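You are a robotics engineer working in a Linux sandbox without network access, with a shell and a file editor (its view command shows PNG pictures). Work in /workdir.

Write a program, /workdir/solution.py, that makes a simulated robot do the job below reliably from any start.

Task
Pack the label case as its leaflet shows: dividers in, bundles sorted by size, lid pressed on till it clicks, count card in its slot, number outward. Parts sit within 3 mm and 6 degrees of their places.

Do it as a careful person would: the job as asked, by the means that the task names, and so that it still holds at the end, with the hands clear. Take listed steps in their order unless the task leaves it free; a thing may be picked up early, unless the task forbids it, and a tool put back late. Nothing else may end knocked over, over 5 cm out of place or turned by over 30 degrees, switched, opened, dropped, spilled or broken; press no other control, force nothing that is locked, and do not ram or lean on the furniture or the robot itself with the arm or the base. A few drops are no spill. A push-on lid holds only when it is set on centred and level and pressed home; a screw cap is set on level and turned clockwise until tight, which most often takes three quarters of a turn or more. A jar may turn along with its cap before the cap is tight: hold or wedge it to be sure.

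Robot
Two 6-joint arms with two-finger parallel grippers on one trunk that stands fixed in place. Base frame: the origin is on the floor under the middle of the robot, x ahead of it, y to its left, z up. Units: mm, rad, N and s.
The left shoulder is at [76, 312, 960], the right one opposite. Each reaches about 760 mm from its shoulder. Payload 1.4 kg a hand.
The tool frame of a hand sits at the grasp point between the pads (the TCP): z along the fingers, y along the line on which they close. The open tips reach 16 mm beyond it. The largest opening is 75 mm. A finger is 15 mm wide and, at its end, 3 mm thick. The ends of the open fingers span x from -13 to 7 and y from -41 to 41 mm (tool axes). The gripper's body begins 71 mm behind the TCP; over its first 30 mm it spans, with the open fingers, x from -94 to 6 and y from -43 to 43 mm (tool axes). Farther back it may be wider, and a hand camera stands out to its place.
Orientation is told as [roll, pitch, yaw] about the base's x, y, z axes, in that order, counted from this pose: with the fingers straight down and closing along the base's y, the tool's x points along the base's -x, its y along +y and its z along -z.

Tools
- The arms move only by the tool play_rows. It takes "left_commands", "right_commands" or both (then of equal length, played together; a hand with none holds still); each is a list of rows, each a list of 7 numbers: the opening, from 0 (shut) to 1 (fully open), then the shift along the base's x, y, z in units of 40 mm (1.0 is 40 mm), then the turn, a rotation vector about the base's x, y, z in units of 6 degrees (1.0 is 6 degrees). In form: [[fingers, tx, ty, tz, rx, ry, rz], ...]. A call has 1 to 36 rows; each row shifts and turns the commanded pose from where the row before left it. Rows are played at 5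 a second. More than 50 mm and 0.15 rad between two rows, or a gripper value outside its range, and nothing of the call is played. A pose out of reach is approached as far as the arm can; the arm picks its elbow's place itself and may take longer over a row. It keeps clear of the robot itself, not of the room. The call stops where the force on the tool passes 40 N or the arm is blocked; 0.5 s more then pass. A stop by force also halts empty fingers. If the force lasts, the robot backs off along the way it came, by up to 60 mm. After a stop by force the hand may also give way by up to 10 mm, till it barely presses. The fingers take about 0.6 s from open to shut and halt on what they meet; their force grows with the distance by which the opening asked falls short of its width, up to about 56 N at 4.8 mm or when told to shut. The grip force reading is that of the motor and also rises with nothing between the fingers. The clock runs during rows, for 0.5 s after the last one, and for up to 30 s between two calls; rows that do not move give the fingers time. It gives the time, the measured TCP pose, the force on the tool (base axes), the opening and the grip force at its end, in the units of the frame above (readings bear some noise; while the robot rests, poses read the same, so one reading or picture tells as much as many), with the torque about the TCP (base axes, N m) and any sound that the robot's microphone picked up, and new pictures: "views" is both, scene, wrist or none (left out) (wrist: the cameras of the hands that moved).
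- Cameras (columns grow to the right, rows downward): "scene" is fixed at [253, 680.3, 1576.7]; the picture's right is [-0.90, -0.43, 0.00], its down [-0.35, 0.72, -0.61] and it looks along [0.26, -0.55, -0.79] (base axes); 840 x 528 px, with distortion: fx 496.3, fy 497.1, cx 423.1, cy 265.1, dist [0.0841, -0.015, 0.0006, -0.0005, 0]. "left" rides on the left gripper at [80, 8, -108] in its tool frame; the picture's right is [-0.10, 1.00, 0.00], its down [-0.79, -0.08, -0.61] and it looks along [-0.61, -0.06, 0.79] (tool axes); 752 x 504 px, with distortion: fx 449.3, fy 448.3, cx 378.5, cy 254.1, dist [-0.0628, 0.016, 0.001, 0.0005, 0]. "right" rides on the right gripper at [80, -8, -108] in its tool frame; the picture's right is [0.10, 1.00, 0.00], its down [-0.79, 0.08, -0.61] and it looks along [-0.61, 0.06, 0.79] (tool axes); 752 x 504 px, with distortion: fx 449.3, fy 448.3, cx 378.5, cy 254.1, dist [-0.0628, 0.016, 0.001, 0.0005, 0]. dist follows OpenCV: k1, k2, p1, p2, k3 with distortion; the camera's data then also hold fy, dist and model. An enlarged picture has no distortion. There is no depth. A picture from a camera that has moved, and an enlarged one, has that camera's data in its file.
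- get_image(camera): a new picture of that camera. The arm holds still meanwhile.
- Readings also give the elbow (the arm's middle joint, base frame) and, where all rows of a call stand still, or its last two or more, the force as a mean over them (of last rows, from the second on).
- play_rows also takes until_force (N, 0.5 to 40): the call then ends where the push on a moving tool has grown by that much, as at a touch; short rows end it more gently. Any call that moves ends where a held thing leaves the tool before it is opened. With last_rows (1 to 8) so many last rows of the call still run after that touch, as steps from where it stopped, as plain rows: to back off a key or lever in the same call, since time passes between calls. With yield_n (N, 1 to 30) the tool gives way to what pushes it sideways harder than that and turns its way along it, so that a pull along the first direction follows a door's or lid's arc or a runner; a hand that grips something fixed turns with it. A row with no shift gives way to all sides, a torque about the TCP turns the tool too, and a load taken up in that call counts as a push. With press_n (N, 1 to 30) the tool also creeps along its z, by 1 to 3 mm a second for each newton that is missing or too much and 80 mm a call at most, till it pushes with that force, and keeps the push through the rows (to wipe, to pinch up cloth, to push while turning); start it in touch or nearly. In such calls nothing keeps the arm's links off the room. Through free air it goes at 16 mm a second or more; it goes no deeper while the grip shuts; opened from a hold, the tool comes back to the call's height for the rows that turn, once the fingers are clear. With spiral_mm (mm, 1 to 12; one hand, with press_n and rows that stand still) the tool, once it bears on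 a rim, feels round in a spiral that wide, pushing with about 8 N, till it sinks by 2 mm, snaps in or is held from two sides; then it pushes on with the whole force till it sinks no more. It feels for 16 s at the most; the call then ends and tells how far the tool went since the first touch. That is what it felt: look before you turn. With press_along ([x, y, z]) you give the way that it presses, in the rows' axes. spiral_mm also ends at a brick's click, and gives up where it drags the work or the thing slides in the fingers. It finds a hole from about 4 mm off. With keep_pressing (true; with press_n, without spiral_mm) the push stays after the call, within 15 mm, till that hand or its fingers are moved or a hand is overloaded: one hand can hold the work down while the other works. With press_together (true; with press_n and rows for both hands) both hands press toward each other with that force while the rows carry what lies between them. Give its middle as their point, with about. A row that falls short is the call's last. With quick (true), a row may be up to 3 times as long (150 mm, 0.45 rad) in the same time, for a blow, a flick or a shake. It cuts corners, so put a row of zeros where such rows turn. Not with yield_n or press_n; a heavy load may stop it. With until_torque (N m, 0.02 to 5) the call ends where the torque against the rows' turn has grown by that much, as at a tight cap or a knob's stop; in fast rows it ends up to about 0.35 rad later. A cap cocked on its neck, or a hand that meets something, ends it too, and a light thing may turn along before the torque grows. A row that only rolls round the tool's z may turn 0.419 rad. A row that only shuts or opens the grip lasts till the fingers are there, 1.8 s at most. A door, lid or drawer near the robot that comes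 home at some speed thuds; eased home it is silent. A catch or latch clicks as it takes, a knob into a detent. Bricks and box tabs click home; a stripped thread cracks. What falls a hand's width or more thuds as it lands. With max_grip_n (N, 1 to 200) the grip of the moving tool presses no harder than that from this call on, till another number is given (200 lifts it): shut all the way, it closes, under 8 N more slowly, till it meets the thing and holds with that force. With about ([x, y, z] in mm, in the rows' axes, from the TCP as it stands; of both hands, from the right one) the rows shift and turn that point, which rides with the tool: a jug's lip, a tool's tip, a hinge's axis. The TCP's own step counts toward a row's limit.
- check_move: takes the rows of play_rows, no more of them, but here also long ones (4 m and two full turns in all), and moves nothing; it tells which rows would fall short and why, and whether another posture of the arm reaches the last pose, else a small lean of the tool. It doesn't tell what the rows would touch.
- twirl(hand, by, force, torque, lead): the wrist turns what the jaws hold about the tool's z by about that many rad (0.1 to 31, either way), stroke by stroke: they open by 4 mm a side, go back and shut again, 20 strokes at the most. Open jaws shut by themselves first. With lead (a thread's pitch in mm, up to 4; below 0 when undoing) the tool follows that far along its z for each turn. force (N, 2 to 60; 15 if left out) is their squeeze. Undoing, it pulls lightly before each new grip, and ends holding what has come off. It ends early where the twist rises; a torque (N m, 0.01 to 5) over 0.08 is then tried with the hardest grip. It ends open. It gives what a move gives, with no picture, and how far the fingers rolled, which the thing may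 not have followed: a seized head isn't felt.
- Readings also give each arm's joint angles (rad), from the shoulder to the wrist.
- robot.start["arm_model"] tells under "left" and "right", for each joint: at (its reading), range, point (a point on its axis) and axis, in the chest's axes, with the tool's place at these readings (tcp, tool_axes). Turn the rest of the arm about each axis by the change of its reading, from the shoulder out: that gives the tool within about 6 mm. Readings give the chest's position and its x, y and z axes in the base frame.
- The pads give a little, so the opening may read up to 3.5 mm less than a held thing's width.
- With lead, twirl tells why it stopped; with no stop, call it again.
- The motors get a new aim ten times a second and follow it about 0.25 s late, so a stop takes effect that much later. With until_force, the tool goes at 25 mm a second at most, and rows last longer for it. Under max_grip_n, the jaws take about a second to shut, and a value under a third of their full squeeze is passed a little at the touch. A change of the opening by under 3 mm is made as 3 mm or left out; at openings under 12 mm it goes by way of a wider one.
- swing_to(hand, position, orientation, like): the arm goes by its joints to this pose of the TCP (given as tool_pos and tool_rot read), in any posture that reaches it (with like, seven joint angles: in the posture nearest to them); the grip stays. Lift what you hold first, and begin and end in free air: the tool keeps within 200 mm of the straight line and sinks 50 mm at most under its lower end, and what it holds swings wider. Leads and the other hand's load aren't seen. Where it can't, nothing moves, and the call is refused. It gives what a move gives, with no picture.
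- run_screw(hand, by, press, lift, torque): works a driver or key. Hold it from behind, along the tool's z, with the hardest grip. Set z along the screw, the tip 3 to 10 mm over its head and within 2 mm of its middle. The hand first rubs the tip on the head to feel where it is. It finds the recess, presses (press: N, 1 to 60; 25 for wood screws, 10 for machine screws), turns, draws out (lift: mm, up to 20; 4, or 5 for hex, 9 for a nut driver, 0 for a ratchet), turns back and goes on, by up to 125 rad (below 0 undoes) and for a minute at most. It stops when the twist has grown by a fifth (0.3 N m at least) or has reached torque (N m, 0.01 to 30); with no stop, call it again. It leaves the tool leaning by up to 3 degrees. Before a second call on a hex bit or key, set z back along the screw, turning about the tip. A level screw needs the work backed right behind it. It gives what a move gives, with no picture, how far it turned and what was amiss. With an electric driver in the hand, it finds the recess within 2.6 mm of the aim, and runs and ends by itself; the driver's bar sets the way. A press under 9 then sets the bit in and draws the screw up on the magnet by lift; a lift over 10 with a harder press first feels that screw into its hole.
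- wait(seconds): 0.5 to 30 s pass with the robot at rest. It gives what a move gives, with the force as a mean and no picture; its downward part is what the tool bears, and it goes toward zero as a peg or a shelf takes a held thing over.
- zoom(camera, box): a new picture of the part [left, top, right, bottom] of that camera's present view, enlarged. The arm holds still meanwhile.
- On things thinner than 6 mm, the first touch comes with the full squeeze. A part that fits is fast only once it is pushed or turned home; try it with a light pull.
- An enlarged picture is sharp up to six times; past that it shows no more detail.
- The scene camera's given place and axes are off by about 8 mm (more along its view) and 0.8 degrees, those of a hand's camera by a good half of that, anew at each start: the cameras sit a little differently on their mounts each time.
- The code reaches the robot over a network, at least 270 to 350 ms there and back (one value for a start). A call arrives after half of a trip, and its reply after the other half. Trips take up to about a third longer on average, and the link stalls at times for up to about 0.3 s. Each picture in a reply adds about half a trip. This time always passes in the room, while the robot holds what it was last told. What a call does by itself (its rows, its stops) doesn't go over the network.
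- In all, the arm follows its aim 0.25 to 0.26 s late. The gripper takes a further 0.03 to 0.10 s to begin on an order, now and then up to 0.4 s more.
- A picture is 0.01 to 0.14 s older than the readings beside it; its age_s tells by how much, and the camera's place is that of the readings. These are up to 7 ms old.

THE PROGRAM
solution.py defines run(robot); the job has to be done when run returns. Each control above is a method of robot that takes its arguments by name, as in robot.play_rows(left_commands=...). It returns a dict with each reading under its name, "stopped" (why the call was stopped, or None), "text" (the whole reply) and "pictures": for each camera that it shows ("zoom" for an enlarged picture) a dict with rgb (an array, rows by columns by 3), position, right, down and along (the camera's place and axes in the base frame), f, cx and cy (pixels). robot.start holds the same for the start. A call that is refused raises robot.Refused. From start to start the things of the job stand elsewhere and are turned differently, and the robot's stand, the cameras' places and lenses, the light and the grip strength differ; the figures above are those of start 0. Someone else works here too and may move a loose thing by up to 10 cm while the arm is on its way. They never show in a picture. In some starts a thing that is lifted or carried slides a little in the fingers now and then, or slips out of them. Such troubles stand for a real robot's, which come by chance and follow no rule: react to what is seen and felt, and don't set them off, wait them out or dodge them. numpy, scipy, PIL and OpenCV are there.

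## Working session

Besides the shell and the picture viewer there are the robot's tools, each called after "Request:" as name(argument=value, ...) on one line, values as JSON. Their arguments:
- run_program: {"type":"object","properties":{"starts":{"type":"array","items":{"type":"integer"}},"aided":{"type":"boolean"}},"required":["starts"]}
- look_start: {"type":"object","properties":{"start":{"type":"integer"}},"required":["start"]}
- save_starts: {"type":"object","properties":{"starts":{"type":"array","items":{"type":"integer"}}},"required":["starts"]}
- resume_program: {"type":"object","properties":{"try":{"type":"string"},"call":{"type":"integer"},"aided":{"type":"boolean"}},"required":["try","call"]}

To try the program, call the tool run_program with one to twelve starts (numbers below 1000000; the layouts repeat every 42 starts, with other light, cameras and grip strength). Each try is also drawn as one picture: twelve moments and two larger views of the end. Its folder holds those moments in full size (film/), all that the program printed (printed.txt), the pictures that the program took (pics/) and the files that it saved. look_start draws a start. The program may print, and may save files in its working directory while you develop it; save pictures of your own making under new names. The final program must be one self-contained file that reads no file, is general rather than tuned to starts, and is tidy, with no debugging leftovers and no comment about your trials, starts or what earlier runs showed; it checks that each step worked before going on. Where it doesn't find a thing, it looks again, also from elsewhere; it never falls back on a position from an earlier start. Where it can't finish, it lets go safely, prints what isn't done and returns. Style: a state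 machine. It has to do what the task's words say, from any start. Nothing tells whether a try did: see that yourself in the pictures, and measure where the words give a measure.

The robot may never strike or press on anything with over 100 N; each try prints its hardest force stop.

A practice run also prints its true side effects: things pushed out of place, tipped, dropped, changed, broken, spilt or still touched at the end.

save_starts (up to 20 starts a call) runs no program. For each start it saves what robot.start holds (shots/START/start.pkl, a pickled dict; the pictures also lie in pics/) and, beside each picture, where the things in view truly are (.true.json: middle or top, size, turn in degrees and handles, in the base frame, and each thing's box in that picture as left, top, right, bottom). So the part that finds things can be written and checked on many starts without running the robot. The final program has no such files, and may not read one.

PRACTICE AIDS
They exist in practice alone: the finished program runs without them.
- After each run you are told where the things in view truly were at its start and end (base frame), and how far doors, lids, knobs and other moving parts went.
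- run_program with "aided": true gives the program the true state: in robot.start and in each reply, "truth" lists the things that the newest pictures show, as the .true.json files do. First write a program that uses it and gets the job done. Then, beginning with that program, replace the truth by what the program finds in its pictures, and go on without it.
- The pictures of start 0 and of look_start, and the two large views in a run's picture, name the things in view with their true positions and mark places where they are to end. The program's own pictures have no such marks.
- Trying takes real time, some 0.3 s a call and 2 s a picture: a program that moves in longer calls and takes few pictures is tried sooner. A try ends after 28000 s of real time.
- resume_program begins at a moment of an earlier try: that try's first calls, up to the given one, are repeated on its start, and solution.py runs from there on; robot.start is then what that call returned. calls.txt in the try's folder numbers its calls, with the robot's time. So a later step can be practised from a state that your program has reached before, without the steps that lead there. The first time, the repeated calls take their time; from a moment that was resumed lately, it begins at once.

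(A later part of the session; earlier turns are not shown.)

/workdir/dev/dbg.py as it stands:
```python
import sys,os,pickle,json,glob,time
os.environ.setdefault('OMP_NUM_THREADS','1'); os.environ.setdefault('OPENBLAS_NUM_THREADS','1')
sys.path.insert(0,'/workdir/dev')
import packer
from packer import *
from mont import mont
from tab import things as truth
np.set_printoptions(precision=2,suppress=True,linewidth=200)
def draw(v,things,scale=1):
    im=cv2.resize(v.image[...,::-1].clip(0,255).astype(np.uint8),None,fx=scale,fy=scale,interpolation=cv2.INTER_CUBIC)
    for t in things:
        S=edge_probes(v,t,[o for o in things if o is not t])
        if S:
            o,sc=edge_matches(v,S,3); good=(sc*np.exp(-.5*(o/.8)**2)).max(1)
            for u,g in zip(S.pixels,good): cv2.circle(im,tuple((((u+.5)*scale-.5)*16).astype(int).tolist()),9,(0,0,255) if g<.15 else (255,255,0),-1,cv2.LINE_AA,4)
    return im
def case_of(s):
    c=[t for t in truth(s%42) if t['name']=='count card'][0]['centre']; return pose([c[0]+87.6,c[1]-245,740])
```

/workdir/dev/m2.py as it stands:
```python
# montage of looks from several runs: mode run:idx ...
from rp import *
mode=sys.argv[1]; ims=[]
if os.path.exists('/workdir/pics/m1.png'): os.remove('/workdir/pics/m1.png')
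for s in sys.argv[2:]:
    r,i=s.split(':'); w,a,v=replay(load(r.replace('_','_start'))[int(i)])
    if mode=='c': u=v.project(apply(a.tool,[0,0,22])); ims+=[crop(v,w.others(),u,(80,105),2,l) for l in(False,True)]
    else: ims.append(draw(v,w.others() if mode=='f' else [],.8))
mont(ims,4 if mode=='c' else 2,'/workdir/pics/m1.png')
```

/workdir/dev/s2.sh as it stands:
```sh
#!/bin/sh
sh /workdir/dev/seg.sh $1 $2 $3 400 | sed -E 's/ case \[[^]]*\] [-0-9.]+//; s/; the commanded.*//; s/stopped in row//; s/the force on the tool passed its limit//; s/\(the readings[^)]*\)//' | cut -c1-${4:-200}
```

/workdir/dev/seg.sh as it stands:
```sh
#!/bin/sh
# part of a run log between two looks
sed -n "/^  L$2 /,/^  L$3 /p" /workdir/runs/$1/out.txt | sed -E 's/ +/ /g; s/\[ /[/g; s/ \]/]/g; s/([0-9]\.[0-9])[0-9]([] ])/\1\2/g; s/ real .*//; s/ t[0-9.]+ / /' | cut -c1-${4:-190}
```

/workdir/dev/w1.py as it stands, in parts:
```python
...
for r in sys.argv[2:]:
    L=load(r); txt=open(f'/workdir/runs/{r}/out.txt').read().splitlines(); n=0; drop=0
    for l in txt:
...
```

```bash
cd /workdir/dev; cat src/60_planning.py
```

```text
# ----------------------------------------------------------------------------------- planning

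TIP_CORNERS = np.array([[6, 0, 15.5], [-5.2, 0, 15.2]])
PAD, PAD_TO_CAMERA = np.array([0.4, 0, 11]), np.array([0.56, 0, -0.83])
# For each kind: how far its top is gripped, and how far above its place it may be let go.
GRIP_DEPTH = dict.fromkeys(SIZES, 7.0) | dict(divider=9.0, card=13.0, lid=13.0, case=7.0)
RELEASE_HEIGHT = dict.fromkeys(SIZES, 11.0) | dict(divider=6.0, card=4.0, lid=0.0)
# Where things with a handle are taken: the middle of its top, and its width.
HANDLES = dict(lid=((0, 0, 35.6), 56.0), case=((0, 141.8, RIM), 3.25))
RELAY_COST, EDGE_GRIP_COST, LEANING_LID_COST, FAIR_COST = 3.0, 5.0, 14.0, 5.5
EASY_REACH, CRUISE_HEIGHT, LID_CRUISE_HEIGHT = 620.0, 62.0, 42.0
# By how much the pads may be askew to a thing that they close on, when it can't be reached squarely.
SKEWS = (0, -0.1, 0.1, -0.2, 0.2, -0.28, 0.28, -0.35, 0.35)

Plan = namedtuple("Plan", "arm thing grip approach width gap target deed cost")


@functools.lru_cache
def hand_points(opening):
    """Points on the fingers, the body and the camera of a hand, in its tool axes."""
    points = []
    for z, count in ((15.5, 4), (10, 3), (4, 3), (-3, 3), (-12, 4), (-24, 4), (-38, 5), (-55, 5)):
        thickness = np.interp(z, FINGER[:5, 2], FINGER[:5, 1])
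        across = np.linspace(-5.2 - 0.9 * (15.5 - z), 6, count)
        sides = [s * min(opening / 2 + t, 46) for s in (-1, 1) for t in (0, thickness)]
        points += itertools.product(across, sides, [z])
    points += itertools.product((-94, -70, -45, 6), np.linspace(-43, 43, 7), [-71])
    return np.r_[points + [(65, 0, -114), (40, 0, -120)], HAND_BULK]


def surroundings(robot_frame):
    """Boxes to keep out of: the feet of the arms, the slab that they stand on, and the bench away from the board."""
    own = [box("case", (-20, 120), (y - 70, y + 70), (0, 1100)) for y in (-300, 300)]
    own += [box("case", (-100, 150), (-600, 600), (0, 853))]
    bench = [box("case", (205, 500), (-700, 700), (BENCH, 300)), box("case", (-160, 205), (-700, -362), (BENCH, 50)),
             box("case", (-300, 205), (-700, -420), (BENCH, 90)), box("case", (-300, 205), (400, 700), (BENCH, 110))]
    return [b._replace(pose=robot_frame @ b.pose) for b in own] + bench


class Relief:
    """A height map of boxes, grown by several margins, for telling how much room a pose leaves."""
    MARGINS, ORIGIN = (12, 7, 4, 2, 1), np.array([-700, -700])

    def __init__(self, boxes):
        heights, self.layers = np.full((1050, 1400), BENCH, np.float32), {}
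        for corners in sorted((apply(b.pose, CORNERS * b.half) for b in boxes), key=lambda c: c[:, 2].max()):
            cells = (corners[:, :2] - self.ORIGIN)[:, ::-1].round().astype(np.int32)
            cv2.fillConvexPoly(heights, cv2.convexHull(cells), float(corners[:, 2].max()))
        for margin in range(1, max(self.MARGINS) + 1):
            heights = cv2.dilate(heights, cv2.getStructuringElement((cv2.MORPH_RECT, cv2.MORPH_CROSS)[margin % 2], (3, 3)))
            if margin in self.MARGINS:
                self.layers[margin] = heights + margin

    def cells(self, points):
        index = np.moveaxis((points[..., :2] - self.ORIGIN + 0.5).astype(int), -1, 0)
        return np.ravel_multi_index(index, self.layers[1].shape, mode="clip")

    def lift(self, poses, points, floor):
        """For each pose, how far it has to rise for the points to keep the widest margin, and above a floor."""
        placed = apply(poses, points)
        heights = np.maximum(self.layers[max(self.MARGINS)].ravel()[self.cells(placed)], floor)
        return np.maximum((heights - placed[..., 2]).max(1), 0)

    def room(self, poses, points):
        """For each pose, the widest margin that the points keep when carried there."""
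        found = np.zeros(len(poses))
        for part in np.array_split(np.arange(len(poses)), 1 + len(poses) // 2000):
            placed = apply(poses[part], points)
            cells, z = self.cells(placed), placed[..., 2]
            for margin in self.MARGINS:
                clear = (z > self.layers[margin].ravel()[cells]).all(1)
                found[part[clear]] = margin
                part, cells, z = part[~clear], cells[~clear], z[~clear]
        return found

    def free_spots(self, count):
        """The middles of the widest empty patches of the board."""
        distance = cv2.distanceTransform((np.abs(self.layers[1] - 1) < 0.5).astype(np.uint8), cv2.DIST_L2, 5)
        for _ in range(count):
            _, widest, _, at = cv2.minMaxLoc(distance)
            if widest > 27:
                cv2.circle(distance, at, 55, 0, -1)
                yield self.ORIGIN + at[::-1]


@functools.lru_cache
def grips_on(kind):
    """The grips to choose from: tool poses in the thing's axes, widths, and whether each can serve to pack it."""
    half, flips = Thing(kind, None).half, turn(Z, [0, np.pi])[:, None]
    top, width = HANDLES.get(kind, (half * Z, 2 * half[1]))
    found = []
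    for way, width in [(np.eye(4), width)] + [(turn(Z, np.pi / 2), 2 * half[0])] * (kind == "divider"):
        leans = np.radians(np.arange(-48 if kind in SIZES else -54, 46, 3))
        tools = (flips @ way @ turn(Y, leans) @ FINGERS_DOWN @ pose(-PAD)).reshape(-1, 4, 4)
        tools[:, 2, 3] -= GRIP_DEPTH[kind] + apply(tools, TIP_CORNERS)[..., 2].min(1)
        found += [(tool, width, True) for tool in pose(top) @ tools]
    if kind in SIZES:
        for way, width in ((turn(Z, np.pi / 2), 2 * half[0]), (np.eye(4), 2 * half[1]), (turn(X, np.pi / 2), 2 * half[2])):
            tools = way @ flips @ turn(Y, np.radians(np.arange(0, 360, 10))) @ FINGERS_DOWN @ pose(-PAD - 3 * Z)
            found += [(tool, width, False) for tool in tools.reshape(-1, 4, 4)]
    return tuple(map(np.array, zip(*found)))


def backed_off(tool, distance):
    """The tool raised as steeply as the plane of its pads allows."""
    closing = tool[..., :3, 1]
    up = Z - closing * closing[..., 2:]
    return pose(distance * up / np.maximum(length(up), 0.1)[..., None]) @ tool


class Planner:
    """Chooses grips, set-down places, viewpoints and paths among the things as they now lie."""

    def __init__(self, place, arms, without=(), shunned=()):
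        self.place, self.arms, self.shunned = place, arms, shunned
        things = [t for t in place.others(place.robot) if t not in without]
        boxes = [b._replace(pose=t.pose @ b.pose) for t in things for b in SHAPES[t.kind]]
        self.relief = Relief(boxes + surroundings(place.robot.pose))

    def strain(self, arm, tools, openings):
        """How awkward each tool pose is for an arm: leaning, stretched, near a joint's limit, hemmed in, or like one that failed."""
        shape, tools = tools.shape[:-2], tools.reshape(-1, 4, 4)
        openings, costs = np.broadcast_to(openings, shape).ravel(), np.full(len(tools), np.inf)
        index = np.flatnonzero((tools[:, 2, 2] < -0.55) & (np.abs(tools[:, 2, 1]) < 0.65))
        if len(index):
            leeway = np.minimum(arm.leeway(tools[index]), arm.leeway(backed_off(tools[index], 35)))
            index, leeway = index[leeway > 0.06], leeway[leeway > 0.06]
            costs[index] = np.arccos(np.minimum(-tools[index, 2, 2], 1)) ** 2 + 3 * np.maximum(0.25 - leeway, 0)
            costs[index] += 3 * np.maximum(STRETCHED_ELBOW - arm.joints_for(tools[index])[:, 2], 0)
        for opening in np.unique(openings[index]):
            same = index[openings[index] == opening]
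            room = np.minimum(*(self.relief.room(backed_off(tools[same], up), hand_points(opening)) for up in (0, 12)))
            costs[same] += np.where(room > 0, 1.5 / np.maximum(room, 1), np.inf)
        for tool in self.shunned:
            costs += 2 * (np.abs(tools - tool) < (0.2, 0.2, 0.2, 20)).all((1, 2))
        return costs.reshape(shape)

    def picks(self, arm, thing, poses):
        """For each pose and grip: the least cost of picking up, with the tool pose and finger gap that give it."""
        grips, widths, _ = grips_on(thing.kind)
        thin = thing.kind in PLATES
        skews = SKEWS if thin else SKEWS[:7] if thing.kind in SIZES and len(poses) == 1 else SKEWS[:1]
        pivot, axes = pose((thing.half[2] - GRIP_DEPTH[thing.kind] / 2) * Z), np.cross(grips[:, :3, 1], Z)
        ways = [(skew, gap, pivot @ turn(skew * axes) @ inverse(pivot) @ grips) for skew in skews for gap in (7.0, 3.5)]
        costs = np.array([self.strain(arm, poses[:, None] @ tools, widths + 2 * gap) + 60 * skew ** 2 + 2 / gap
                          for skew, gap, tools in ways])
        return costs.min(0) + EDGE_GRIP_COST * thin * (widths > 10), costs.argmin(0), ways

    def puts(self, arm, thing, poses, final, choice=None):
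        """For each pose and grip: the least cost of setting down, with the pose in which the thing is let go."""
        grips, widths, packs = choice or grips_on(thing.kind)
        thin = thing.kind in PLATES
        tips = np.array((0, -0.07, 0.07, -0.14, 0.14) if thin else (0,) if final else (0, -0.25, 0.25, -0.5, 0.5))
        if thin:
            foot = pose(-thing.half[2] * Z)
            targets = poses @ (foot @ turn(X, tips) @ inverse(foot))[:, None]
        else:
            targets = poses @ turn(X, tips)[:, None]
            targets[..., 2, 3] += thing.reach(targets) - thing.reach(poses)
        tools = pose(final * RELEASE_HEIGHT[thing.kind] * Z) @ targets[:, :, None] @ grips
        costs = self.strain(arm, tools, np.maximum(widths + 5, 13)) + ((200 if thin else 4) * tips ** 2)[:, None, None]
        costs += (thin + final) * 2 * np.maximum(0.6 - tools[..., 2, :3] @ PAD_TO_CAMERA, 0)
        costs[..., final & ~packs] = np.inf
        return costs.min(0), targets[costs.argmin(0), np.arange(len(poses))[:, None]]

    def resting_places(self, thing, step, count):
        """The poses in which a thing could be set down on its way: plates in an empty holder or slot, the rest on the board."""
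        if thing.kind == "lid":
            beside = self.place.case.pose @ pose((-100, 0, thing.half[2])) @ thing.twins()
            return beside[self.relief.room(beside, thing.outline() * (1, 1, 0)) >= 4]
        if thing.kind in PLATES:
            stands = [pose((*middle, thing.half[2])) @ turn(Z, np.pi / 2) for middle, kind in HOLDERS.items()
                      if thing.kind in (kind, "card")]
            stands += [self.place.case.pose @ STEPS[1].goal] * (step is STEPS[0])
            return np.array([stand @ turned for stand in stands if not self.place.taken(stand) for turned in turn(Z, [0, np.pi])])
        upright = thing.pose[2, 2] > 0.75
        spots = list(self.relief.free_spots(count if upright else count // 2))
        turns = turn(Z, np.radians(np.arange(0, 360, 20)))[:, None] @ turn(X, [0] if upright else [0, np.pi / 2, -np.pi / 2])
        return np.array([pose((*spot, thing.reach(turned))) @ turned for spot in spots for turned in turns.reshape(-1, 4, 4)])

    def transfer(self, thing, step, relays):
        """The first move of the cheapest way to pack a thing, with so many places to choose from for setting it down on the way."""
        grips, widths, _ = grips_on(thing.kind)
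        goals = self.place.case.pose @ step.goal @ thing.twins()
        rests = self.resting_places(thing, step, relays) if relays else []
        ahead = {arm: self.puts(arm, thing, goals, True) for arm in self.arms}
        if len(rests):
            packing, setting = ahead, {arm: self.puts(arm, thing, rests, False) for arm in self.arms}
            taking = {arm: self.picks(arm, thing, rests)[0] for arm in self.arms}
            for _ in range(2):
                onward = RELAY_COST + np.min([(taking[arm] + ahead[arm][0].min(0)).min(1) for arm in self.arms], 0)
                ahead = {arm: (np.r_[packing[arm][0], setting[arm][0] + onward[:, None]],
                               np.r_[packing[arm][1], setting[arm][1]]) for arm in self.arms}
        plans = []
        for arm, (costs, targets) in ahead.items():
            costs[:len(goals)] += LEANING_LID_COST * (thing.kind == "lid" and thing.middle[2] > thing.half[2] + 2)
            picking, chosen, ways = self.picks(arm, thing, thing.pose[None])
            node, grip = np.unravel_index((picking + costs).argmin(), costs.shape)
            _, gap, tools = ways[chosen[0, grip]]
            final = node < len(goals)
            target = (inverse(self.place.case.pose) if final else np.eye(4)) @ targets[node, grip]
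            plans.append(Plan(arm, thing, grips[grip], tools[grip], widths[grip], gap, target, "pack" if final else "relay",
                              picking[0, grip] + costs[node, grip]))
        return min(plans, key=lambda plan: plan.cost)

    def refuge(self, plan, step, origin):
        """The easiest pose in which to set the held thing down again; at worst where it came from, tilted as it is now."""
        thing, in_hand = plan.thing, self.place.in_hand
        poses = np.array([origin, *self.resting_places(thing, step, 12)])
        costs, targets = self.puts(plan.arm, thing, poses, False, (inverse(in_hand)[None], np.array([plan.width]), np.array([True])))
        if np.isfinite(costs.min()):
            return targets[np.argmin(costs[:, 0] + length((poses - origin)[:, :3, 3]) / 300), 0]
        tilted = origin @ plan.approach @ in_hand
        return pose(origin[:3, 3] + (thing.reach(tilted) - thing.reach(origin)) * Z, tilted[:3, :3])

    def slide(self, thing, body, poses, costs):
        """The cheapest plan for sliding a body to one of several poses, by a thing that is part of it."""
        outline, steps = body.outline() * (1, 1, 0) + (10 - body.middle[2]) * Z, difference(poses, body.pose)
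        for share in (0.25, 0.5, 0.75, 1):
            costs = np.where(self.relief.room(nudged(body.pose, share * steps), outline) >= 2, costs, np.inf)
        grips, widths, _ = grips_on(thing.kind)
        targets, plans = poses @ inverse(body.pose) @ thing.pose, []
        for arm in self.arms:
            picking, chosen, ways = self.picks(arm, thing, thing.pose[None])
            total = picking + self.strain(arm, targets[:, None] @ grips, widths + 14) + costs[:, None]
            node, grip = np.unravel_index(total.argmin(), total.shape)
            plans.append(Plan(arm, thing, grips[grip], grips[grip], widths[grip], ways[chosen[0, grip]][1], targets[node],
                              "slide", total[node, grip]))
        return min(plans, key=lambda plan: plan.cost)

    def stretch(self, cases):
        """How far beyond its easy reach the arm beside the holders would find the farther divider's place."""
        return np.maximum(length((apply(cases, DIVIDER_Y[0] * Y) - self.arms[0].stand[:3, 3])[..., :2]) - EASY_REACH, 0)

    def lid_aside(self, lid):
        """A plan for making way for the case, with the lid's handle out of the line of sight to the dividers."""
        spots = list(itertools.product(range(-166, -120, 3), range(-90, 91, 10), [lid.middle[2]]))
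        poses = pose(spots) @ turn(Z, np.pi * (lid.pose[0, 0] < 0))
        return self.slide(lid, lid, poses, poses[:, 0, 3] / 5 + np.abs(poses[:, 1, 3] + 30) / 20)

    def case_nearer(self):
        poses = pose([(x, y, 0) for x in range(-81, 1, 3) for y in range(0, 61, 10)])
        return self.slide(self.place.case, self.place.case, poses, self.stretch(pose(25 * X) @ poses) / 5 + length(poses[:, :2, 3]) / 50)

    def case_for_card(self, lid, card):
        """A plan for putting the closed case where the card's slot is easy to reach."""
        spots = list(itertools.product(range(-120, 1, 30), range(-30, 61, 30), [0]))
        turns = np.radians([-20, -10, 0, 10])
        poses = (pose(spots)[:, None] @ turn(Z, turns)).reshape(-1, 4, 4)
        costs = np.min([(self.picks(arm, card, card.pose[None])[0] + self.puts(arm, card, poses @ STEPS[-1].goal, True)[0]).min(1)
                        for arm in self.arms], 0)
        return self.slide(lid, self.place.case, poses, np.minimum(costs, 20) + length(poses[:, :2, 3]) / 300 + np.abs(poses[:, 0, 1]))

    def case_home(self, lid):
        poses = pose(np.arange(-30, 1, 10)[:, None] * X)
        return self.slide(lid, self.place.case, poses, length(poses[:, :2, 3]) / 40)

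    def viewpoint(self, arms, spot, sight, distance=290):
        """An arm and a tool pose that show a spot above the fingertips, as nearly along sight as can be."""
        turns = turn(Z, np.radians(np.arange(-105, 106, 15)))[:, None] @ turn(Y, np.radians(np.arange(-35, 31, 5)))
        found = []
        for arm in arms:
            ahead = arm.mount[:3, :3] @ [0, -0.25, 0.968]
            tools = pose(spot) @ turns.reshape(-1, 4, 4) @ FINGERS_DOWN @ pose(-arm.mount[:3, 3] - distance * ahead)
            costs = self.strain(arm, tools, WIDE_OPEN) - 6 * tools[:, :3, :3] @ ahead @ sight / length(sight) - tools[:, 1, 1]
            found.append((costs.min(), arm, tools[costs.argmin()]))
        cost, arm, tool = min(found, key=lambda f: f[0])
        return (arm, tool) if np.isfinite(cost) else None

    def path(self, arm, goal):
        """Tool poses that lead up, across and down to a goal, high enough to clear even things that have been moved."""
        points, held = hand_points(round(max(arm.width, arm.opening))), self.place.held
        if held:
            points = np.r_[points, apply(self.place.in_hand, held.outline())]
        ends, found = arm.joints_for(np.array([arm.tool, goal])), []
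        count = 3 + int(max(np.ptp(ends, axis=0).max() / 0.12, length(goal[:3, 3] - arm.tool[:3, 3]) / 30))
        shares = np.linspace(0, 1, 3 * count - 2)
        cruise = LID_CRUISE_HEIGHT if held and held.kind == "lid" else CRUISE_HEIGHT
        floor = cruise if length((goal - arm.tool)[:2, 3]) > 25 else BENCH
        for ahead in (0, 40, -40, 90):
            tools = arm.tool_for(np.linspace(*ends, len(shares)))
            tools[:, 0, 3] += ahead * np.sin(np.pi * shares)
            tools[:, 2, 3] = np.linspace(arm.tool[2, 3], goal[2, 3], len(shares))
            for _ in range(3):
                lifts = np.pad(self.relief.lift(arm.within_reach(tools), points, floor), 5)
                heights = tools[:, 2, 3] + np.lib.stride_tricks.sliding_window_view(lifts, 11).max(1)
                tools[:, 2, 3] = np.minimum(np.maximum.accumulate(heights), np.maximum.accumulate(heights[::-1])[::-1])
            tools = arm.within_reach(tools)
            cost = tools[:, 2, 3].max() + abs(ahead) / 4 + 50 * self.relief.lift(tools, points, BENCH).max()
            found.append((cost - 2000 * min(arm.leeway(tools).min(), 0), tools[::3]))
        return [*min(found, key=lambda f: f[0])[1], goal]
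```

```bash
cd /workdir/runs; grep -A1 'left the tool' 0[23]*/out.txt | sed -E 's/F \[[^]]*\]//; s/d \[[^]]*\]//; s/ +/ /g; s/\/out.txt//; s/stopped in row//' | grep -v '^--' | cut -c1-150 | head -50; cat ../dev/wrap.py | head -80
```

```text
021_start102: #373 t682.6 l n8 g0 w 1.3 0.0 STOP  8 (left hand): the held thing left the tool; the commanded pose is now the measured one EXTRA {'stop
021_start102-== recover #373 real 1068 cpu 116
021_start108: #392 t645.7 r n13 g0 w 0.0 41.4 STOP  7 (right hand): the held thing left the tool; the commanded pose is now the measured one EXTRA {'s
021_start108-== recover #392 real 1007 cpu 98
022_start13: #14 t36.2 l n18 g0 w 0.0 39.3 STOP  5 (left hand): the held thing left the tool; the commanded pose is now the measured one EXTRA {'stopp
022_start13-DROP divider [-25.58 227.71 98.21]
023_start138: #679 t1087.0 l n10 g0 w 0.0 38.4 STOP  6 (left hand): the held thing left the tool; the commanded pose is now the measured one EXTRA {'s
023_start138-== recover #679 real 1713 cpu 106
024_start94: #225 t436.8 l n36 g0 w 4.6 0.0 STOP  5 (left hand): the held thing left the tool; the commanded pose is now the measured one EXTRA {'stop
024_start94-== recover #225 real 668 cpu 48
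025_start104: #89 t148.5 l n15 g0 w 0.0 9.1 STOP  5 (left hand): the held thing left the tool; the commanded pose is now the measured one EXTRA {'stop
025_start104-== recover #89 real 282 cpu 22
030_start303: #282 t468.1 r n3 g0 w 5.9 0.1 STOP  3 (right hand): the held thing left the tool; the commanded pose is now the measured one EXTRA {'sto
030_start303-== carry #282 real 991 cpu 59
030_start303: #283 t468.9 r n4 g0 w 0.0 41.1 STOP  1 (right hand): the held thing left the tool; the commanded pose is now the measured one EXTRA {'st
030_start303-== search #283 real 992 cpu 59
036_start42: #458 t798.7 l n8 g0 w 0.0 30.7 STOP  6 (left hand): the held thing left the tool; the commanded pose is now the measured one EXTRA {'stop
036_start42-== recover #458 real 1185 cpu 165
036_start45: #359 t613.8 l n10 g0 w 0.0 35.4 STOP  10 (left hand): the held thing left the tool; the commanded pose is now the measured one EXTRA {'st
036_start45-== recover #359 real 942 cpu 111
036_start54: #54 t138.7 l n5 g0 w 0.7 0.0 STOP  5 (left hand): the held thing left the tool; the commanded pose is now the measured one EXTRA {'stoppe
036_start54- #55 t140.6 l n5 g0 w 0.7 0.0 
"""Development wrapper: logs states, calls and snapshots."""
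from dbg import *
import contextlib,traceback,warnings
warnings.filterwarnings('ignore','Gimbal')
KIND={'divider':'divider','count card':'card','case lid':'lid','l label bundle':'red','spare label bundle':'purple','label case':'case',**{k+' label bundle':k for k in SIZES}}
class Proxy:
    def __init__(s,r): s.r=r; s.start=r.start; s.Refused=r.Refused; s.n=0; s.pics={'left':0,'right':0,'scene':0,'zoom':0}; s.truth=None; s.last=None
    def __getattr__(s,name):
        if name.startswith('__') or name=='r': raise AttributeError(name)
        def f(**kw):
            o=getattr(s.r,name)(**kw); s.n+=1
            for c in o.get('pictures',{}): s.pics[c]+=1; s.last=(c,s.pics[c],{k:v for k,v in o['pictures'][c].items() if k!='rgb'}); s.truth=o.get('truth')
            if name=='play_rows':
                h='left' if 'left_commands' in kw else 'right'; rows=np.array(kw[h+'_commands'])
                extra={k:v for k,v in o.items() if not k.startswith(('left','right','chest')) and k not in('text','stopped','clock','truth','pictures')}
                print(f"   #{s.n} t{o['clock']} {h[0]} n{len(rows)} g{rows[0,0]*75:.0f} d",rows[:,1:4].sum(0)*40,'w',o[h+'_grip_width'],o[h+'_grasp_force'],'F',o[h+'_force'],{k:v for k,v in kw.items() if 'comm' not in k} or '',('STOP '+o['stopped']) if o['stopped'] else '',('EXTRA '+str(extra)) if extra else '')
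            return o
        return f
def rv(T): return np.degrees(Rotation.from_matrix(T[:3,:3]).as_euler('xyz'))
def snap(place,arm):
    a=copy.copy(arm); a.robot=None; a.reply=None; return pickle.dumps((place,a))
def run_logged(robot,main=None):
    px=Proxy(robot); log=[]; W=None
    if 'truth' in robot.start:
        c=[t for t in robot.start['truth'] if t['name']=='green work board']
        if c: W=np.array(c[0]['centre'])+[92.6,0,0]
        c=[t for t in robot.start['truth'] if t['name']=='count card']
        if c: W=np.array(c[0]['centre'])+[87.6,-245,-20]
    P=Packer(px); obs=Workplace.observe; t0=time.time()
    def observe(self,arm):
        b=snap(self,arm); v=obs(self,arm); log.append(dict(state=b,pic=px.last,truth=px.truth,W=W,call=px.n,st=cur[0]))
        line=f'  L{len(log)-1} #{px.n} tool {arm.tool[:3,3]} lag {arm.lag[2]:.1f} case {self.case.middle[:2]} {rv(self.case.pose)[2]:.2f} '+' '.join(notes); notes.clear()
        if self.held and P.plan: d=difference(self.held.pose,P.target()); e=difference(self.in_hand,inverse(P.plan.grip)); line+=f' off {d[:3]} {np.degrees(d[3:])} slide {e[:3]} {np.degrees(e[4]):.1f}'+err(self.held)
        print(line); return v
    def err(t):
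        if W is None or not px.truth: return ''
        c=[t.middle-(np.array(u['centre'])-W-(12*Z if t.kind=='lid' else 0)) for u in px.truth if KIND.get(u['name'])==t.kind]
        return f' ERR {min(c,key=length).round(1)}' if c else ''
    notes=[]; cur=['']; fc=packer.fit_camera; ft=packer.fit_thing; fa=Workplace.find_again; ts=Workplace.take_stock; lastfit=[None]
    def fit_camera_(v,l,*a): f=fc(v,l,*a); notes.append(f'{l.kind[0]}{f.share:.2f}/{f.count}'); return f
    fr=Workplace.fit_resting
    def fr_(*a): f=lastfit[0]=fr(*a); return f
    Workplace.fit_resting=fr_
    def fit_thing_(v,k,*a):
        f=ft(v,k,*a)
        if sys._getframe(1).f_code.co_name=='find_held': notes.append(f'h{f.share:.2f}/{f.count}')
        return f
    def find_again_(self,v,t):
        p=t.pose; r=fa(self,v,t); d=difference(t.pose,p)
        if sys._getframe(1).f_code.co_name!='take_stock' or r is False: print(f'  again {t.kind} {r} {lastfit[0].share:.2f}/{lastfit[0].count} at',t.middle,rv(t.pose).round(),'moved',d[:3],np.degrees(d[3:]).round(1),err(t))
        return r
    def take_stock_(self,v,*a):
        old=list(self.things); t=time.process_time(); ts(self,v,*a)
        for t_ in self.things:
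            if t_ not in old: print('  new',t_.kind,t_.middle,rv(t_.pose).round(),t_.print_seen,err(t_))
    if hasattr(Workplace,'add_fallen_lid'):
        afl=Workplace.add_fallen_lid
        def afl_(self,vs):
            n=len(self.things); afl(self,vs)
            print('  FALLEN',len(vs),*[f'{t.middle} {rv(t.pose).round()} {err(t)}' for t in self.things[n:]])
        Workplace.add_fallen_lid=afl_
    packer.fit_camera=fit_camera_; packer.fit_thing=fit_thing_; Workplace.observe=observe; Workplace.find_again=find_again_; Workplace.take_stock=take_stock_
    def wrap(name):
        f=getattr(P,name)
        def g():
            cur[0]=name; print(f'== {name} #{px.n} real {time.time()-t0:.0f} cpu {time.process_time():.0f}',flush=True); r=f()
            if r and r.__name__=='approach':
                p=P.plan; print(f'PLAN step {P.packed.index(None) if None in P.packed else -1} {p.thing.kind} at',p.thing.middle.round(),p.arm.side,'w',p.width,'gap',p.gap,p.deed,'cost %.2f'%p.cost,'grip',rv(p.grip@FINGERS_DOWN).round(),'skew %.0f'%np.degrees(length(difference(p.grip,p.approach)[3:])),'target',p.target[:3,3].round(),rv(p.target).round())
            return r
        g.__name__=name; setattr(P,name,g)
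    import inspect,re
    src=inspect.getsource(Packer); 
    for n in re.findall(r'def (\w+)\(self\)',src[src.index('# States.'):src.index('# Actions')]): wrap(n)
    with open('out.txt','w') as f, contextlib.redirect_stdout(f):
        try: (main or Packer.run)(P)
        except Exception: traceback.print_exc(file=f)
    pickle.dump(log,open('log.pkl','wb')); print(open('out.txt').read().splitlines()[-1][:200],P.tries)
```

```bash
cd /workdir/dev; sh s2.sh 036_start48 113 121 190 | grep -v '^ #' | head -50; python m2.py c 036_48:114 >/dev/null; python m2.py f 036_48:114 036_48:115 036_48:116 036_48:117 | tail -3
```

```text
 L113 #328 tool [-4.0 -124.5 47.1] lag 0.9 b1.00/47 c0.95/379 h0.88/104 h0.88/104 off [-0.2 0.1 8.6] [-0.2 0.1 0.1] slide [0.9 -0.0 0.6] -0.2 ERR [0.9 0.5 -0.4]
== release #328
== verify #331
 L114 #332 tool [-1.7 -123.2 91.4] lag -0.3 b1.00/65 c0.87/204
 again xxxl True 0.80/83 at [-1.7 -124.3 15.9] [-0. 0. -0.] moved [-1.1 2.0 -0.0] [-0. 0.2 -0.2] ERR [-0.1 0.6 -0.]
== choose #332
== inspect #332
 L115 #335 tool [-69.3 -3.3 138.7] lag 1.4 b0.79/151 c0.80/881
 again divider True 0.89/101 at [-0.8 -21.3 23.8] [-8. 17. -2.] moved [0. -0.6 6.8] [-7.3 16.7 -1.] ERR [-0.2 -1.3 6.9]
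 L116 #337 tool [-19.4 7.0 94.1] lag -0.2 b1.00/89 c0.72/504
 again divider True 0.73/56 at [-2.5 -20.2 22.3] [-23. 13. -13.] moved [-1.6 1.0 -1.5] [-14.9 -1.6 -7.] ERR [-1.9 -0.2 5.3]
 L117 #339 tool [-33.9 -21.3 88.0] lag -2.3 b1.00/73 c0.89/754
 again divider False 0.00/96 at [-2.6 -20.7 22.3] [-23. 13. -13.] moved [0. 0. 0.] [0. 0. 0.] ERR [-2.1 -0.7 5.3]
 L118 #341 tool [-34.3 -24.4 92.8] lag -0.0 b1.00/76 c0.90/734
 again divider False 0.00/47 at [-2.7 -21.5 22.3] [-23. 13. -13.] moved [0. 0. 0.] [0. 0. 0.] ERR [-2.2 -1.5 5.3]
 again divider True 0.92/66 at [-1.1 75.1 16.9] [0. 0. -0.] moved [-0. 0.2 -0.0] [0.1 0. -0.1] ERR [0.4 -0.8 -0.]
 again xl True 0.96/77 at [-1.0 95.9 16.0] [-0. -0. -0.] moved [0.3 1.2 0.0] [-0. 0. -0.] ERR [-0.5 -1. 0.]
 again xl True 0.95/77 at [-1.6 124.2 16.] [-0. 0. 0.] moved [0.2 1.2 0.0] [-0. 0. 0.] ERR [-0.1 -0.8 -0.]
 again xxl True 0.70/93 at [-0.6 56.5 16.] [0. -0. 0.] moved [0.1 1.8 0.] [-0. -0. 0.2] ERR [-0. -0.5 -0.]
 again xxl True 0.84/96 at [-2.1 28.4 16.] [-0. -0. -0.] moved [0.2 1.9 0.0] [-0.2 0. -0.4] ERR [-0.6 -0.5 0.]
 again xxl True 0.97/78 at [-0.3 -0.0 16.0] [0. -0. -0.] moved [0.2 1.2 0.0] [0. -0. 0.] ERR [-0.8 -0. 0.]
 again xxxl True 0.93/92 at [-0.2 -40.0 16.] [0. -0. -1.] moved [0.0 1.3 -0.0] [0. 0. 0.3] ERR [-0.7 -0.1 0.]
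 again xxxl True 0.96/71 at [-1.9 -68.3 16.] [0. -0. -0.] moved [0.2 1.6 0.0] [0.1 -0. -0.] ERR [-0.4 -0.3 0.]
 again xxxl True 0.96/56 at [-0.5 -96.5 16.0] [-0. -0. -0.] moved [0.2 1.4 0.0] [0. -0.1 -0.2] ERR [0.1 -0.5 0.]
 again xxxl True 0.95/73 at [-2.1 -124.7 16.0] [0. -0. -0.] moved [0.1 0.1 0.0] [0.1 -0.2 -0.1] ERR [-0.6 0.2 0.]
== choose #341
== make_way #341
== choose #341
== make_way #341
== choose #341
== make_way #341
== choose #341
== fetch_case #341
== choose #341
== fetch_case #341
== choose #341
== fetch_case #341
== choose #341
PLAN step 0 divider at [-3. -21. 22.] left w 46.2 gap 7.0 pack cost 14.9 grip [0. 12. 90.] skew 16 target [0. -19. 17.] [-4. 0. 0.]
== approach #341
 L119 #343 tool [-6.5 -13.9 71.2] lag 0.4 b0.90/40 c0.78/224
 again divider True 0.80/54 at [-2.8 -20.7 29.5] [-23. 2. -1.] moved [0.4 0.6 7.2] [-1.3 -11.4 12.3] ERR [-2.2 -0.7 12.6]
== choose #343
PLAN step 0 divider at [-3. -21. 30.] left w 46.2 gap 7.0 pack cost 7.7 grip [-0. 21. 90.] skew 0 target [0. -20. 17.] [0. 0. 0.]
== approach #343
 L120 #345 tool [1.0 -8.5 75.9] lag -0.3 b0.32/44 c0.70/408
 again divider True 0.82/73 at [-1.5 -18.5 27.5] [-24. 3. -1.] moved [-0.0 1.7 -2.0] [-1.1 1.6 -0.] ERR [-0.9 1.5 10.5]
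== grasp #345
== missed #350
== back_away #350
```

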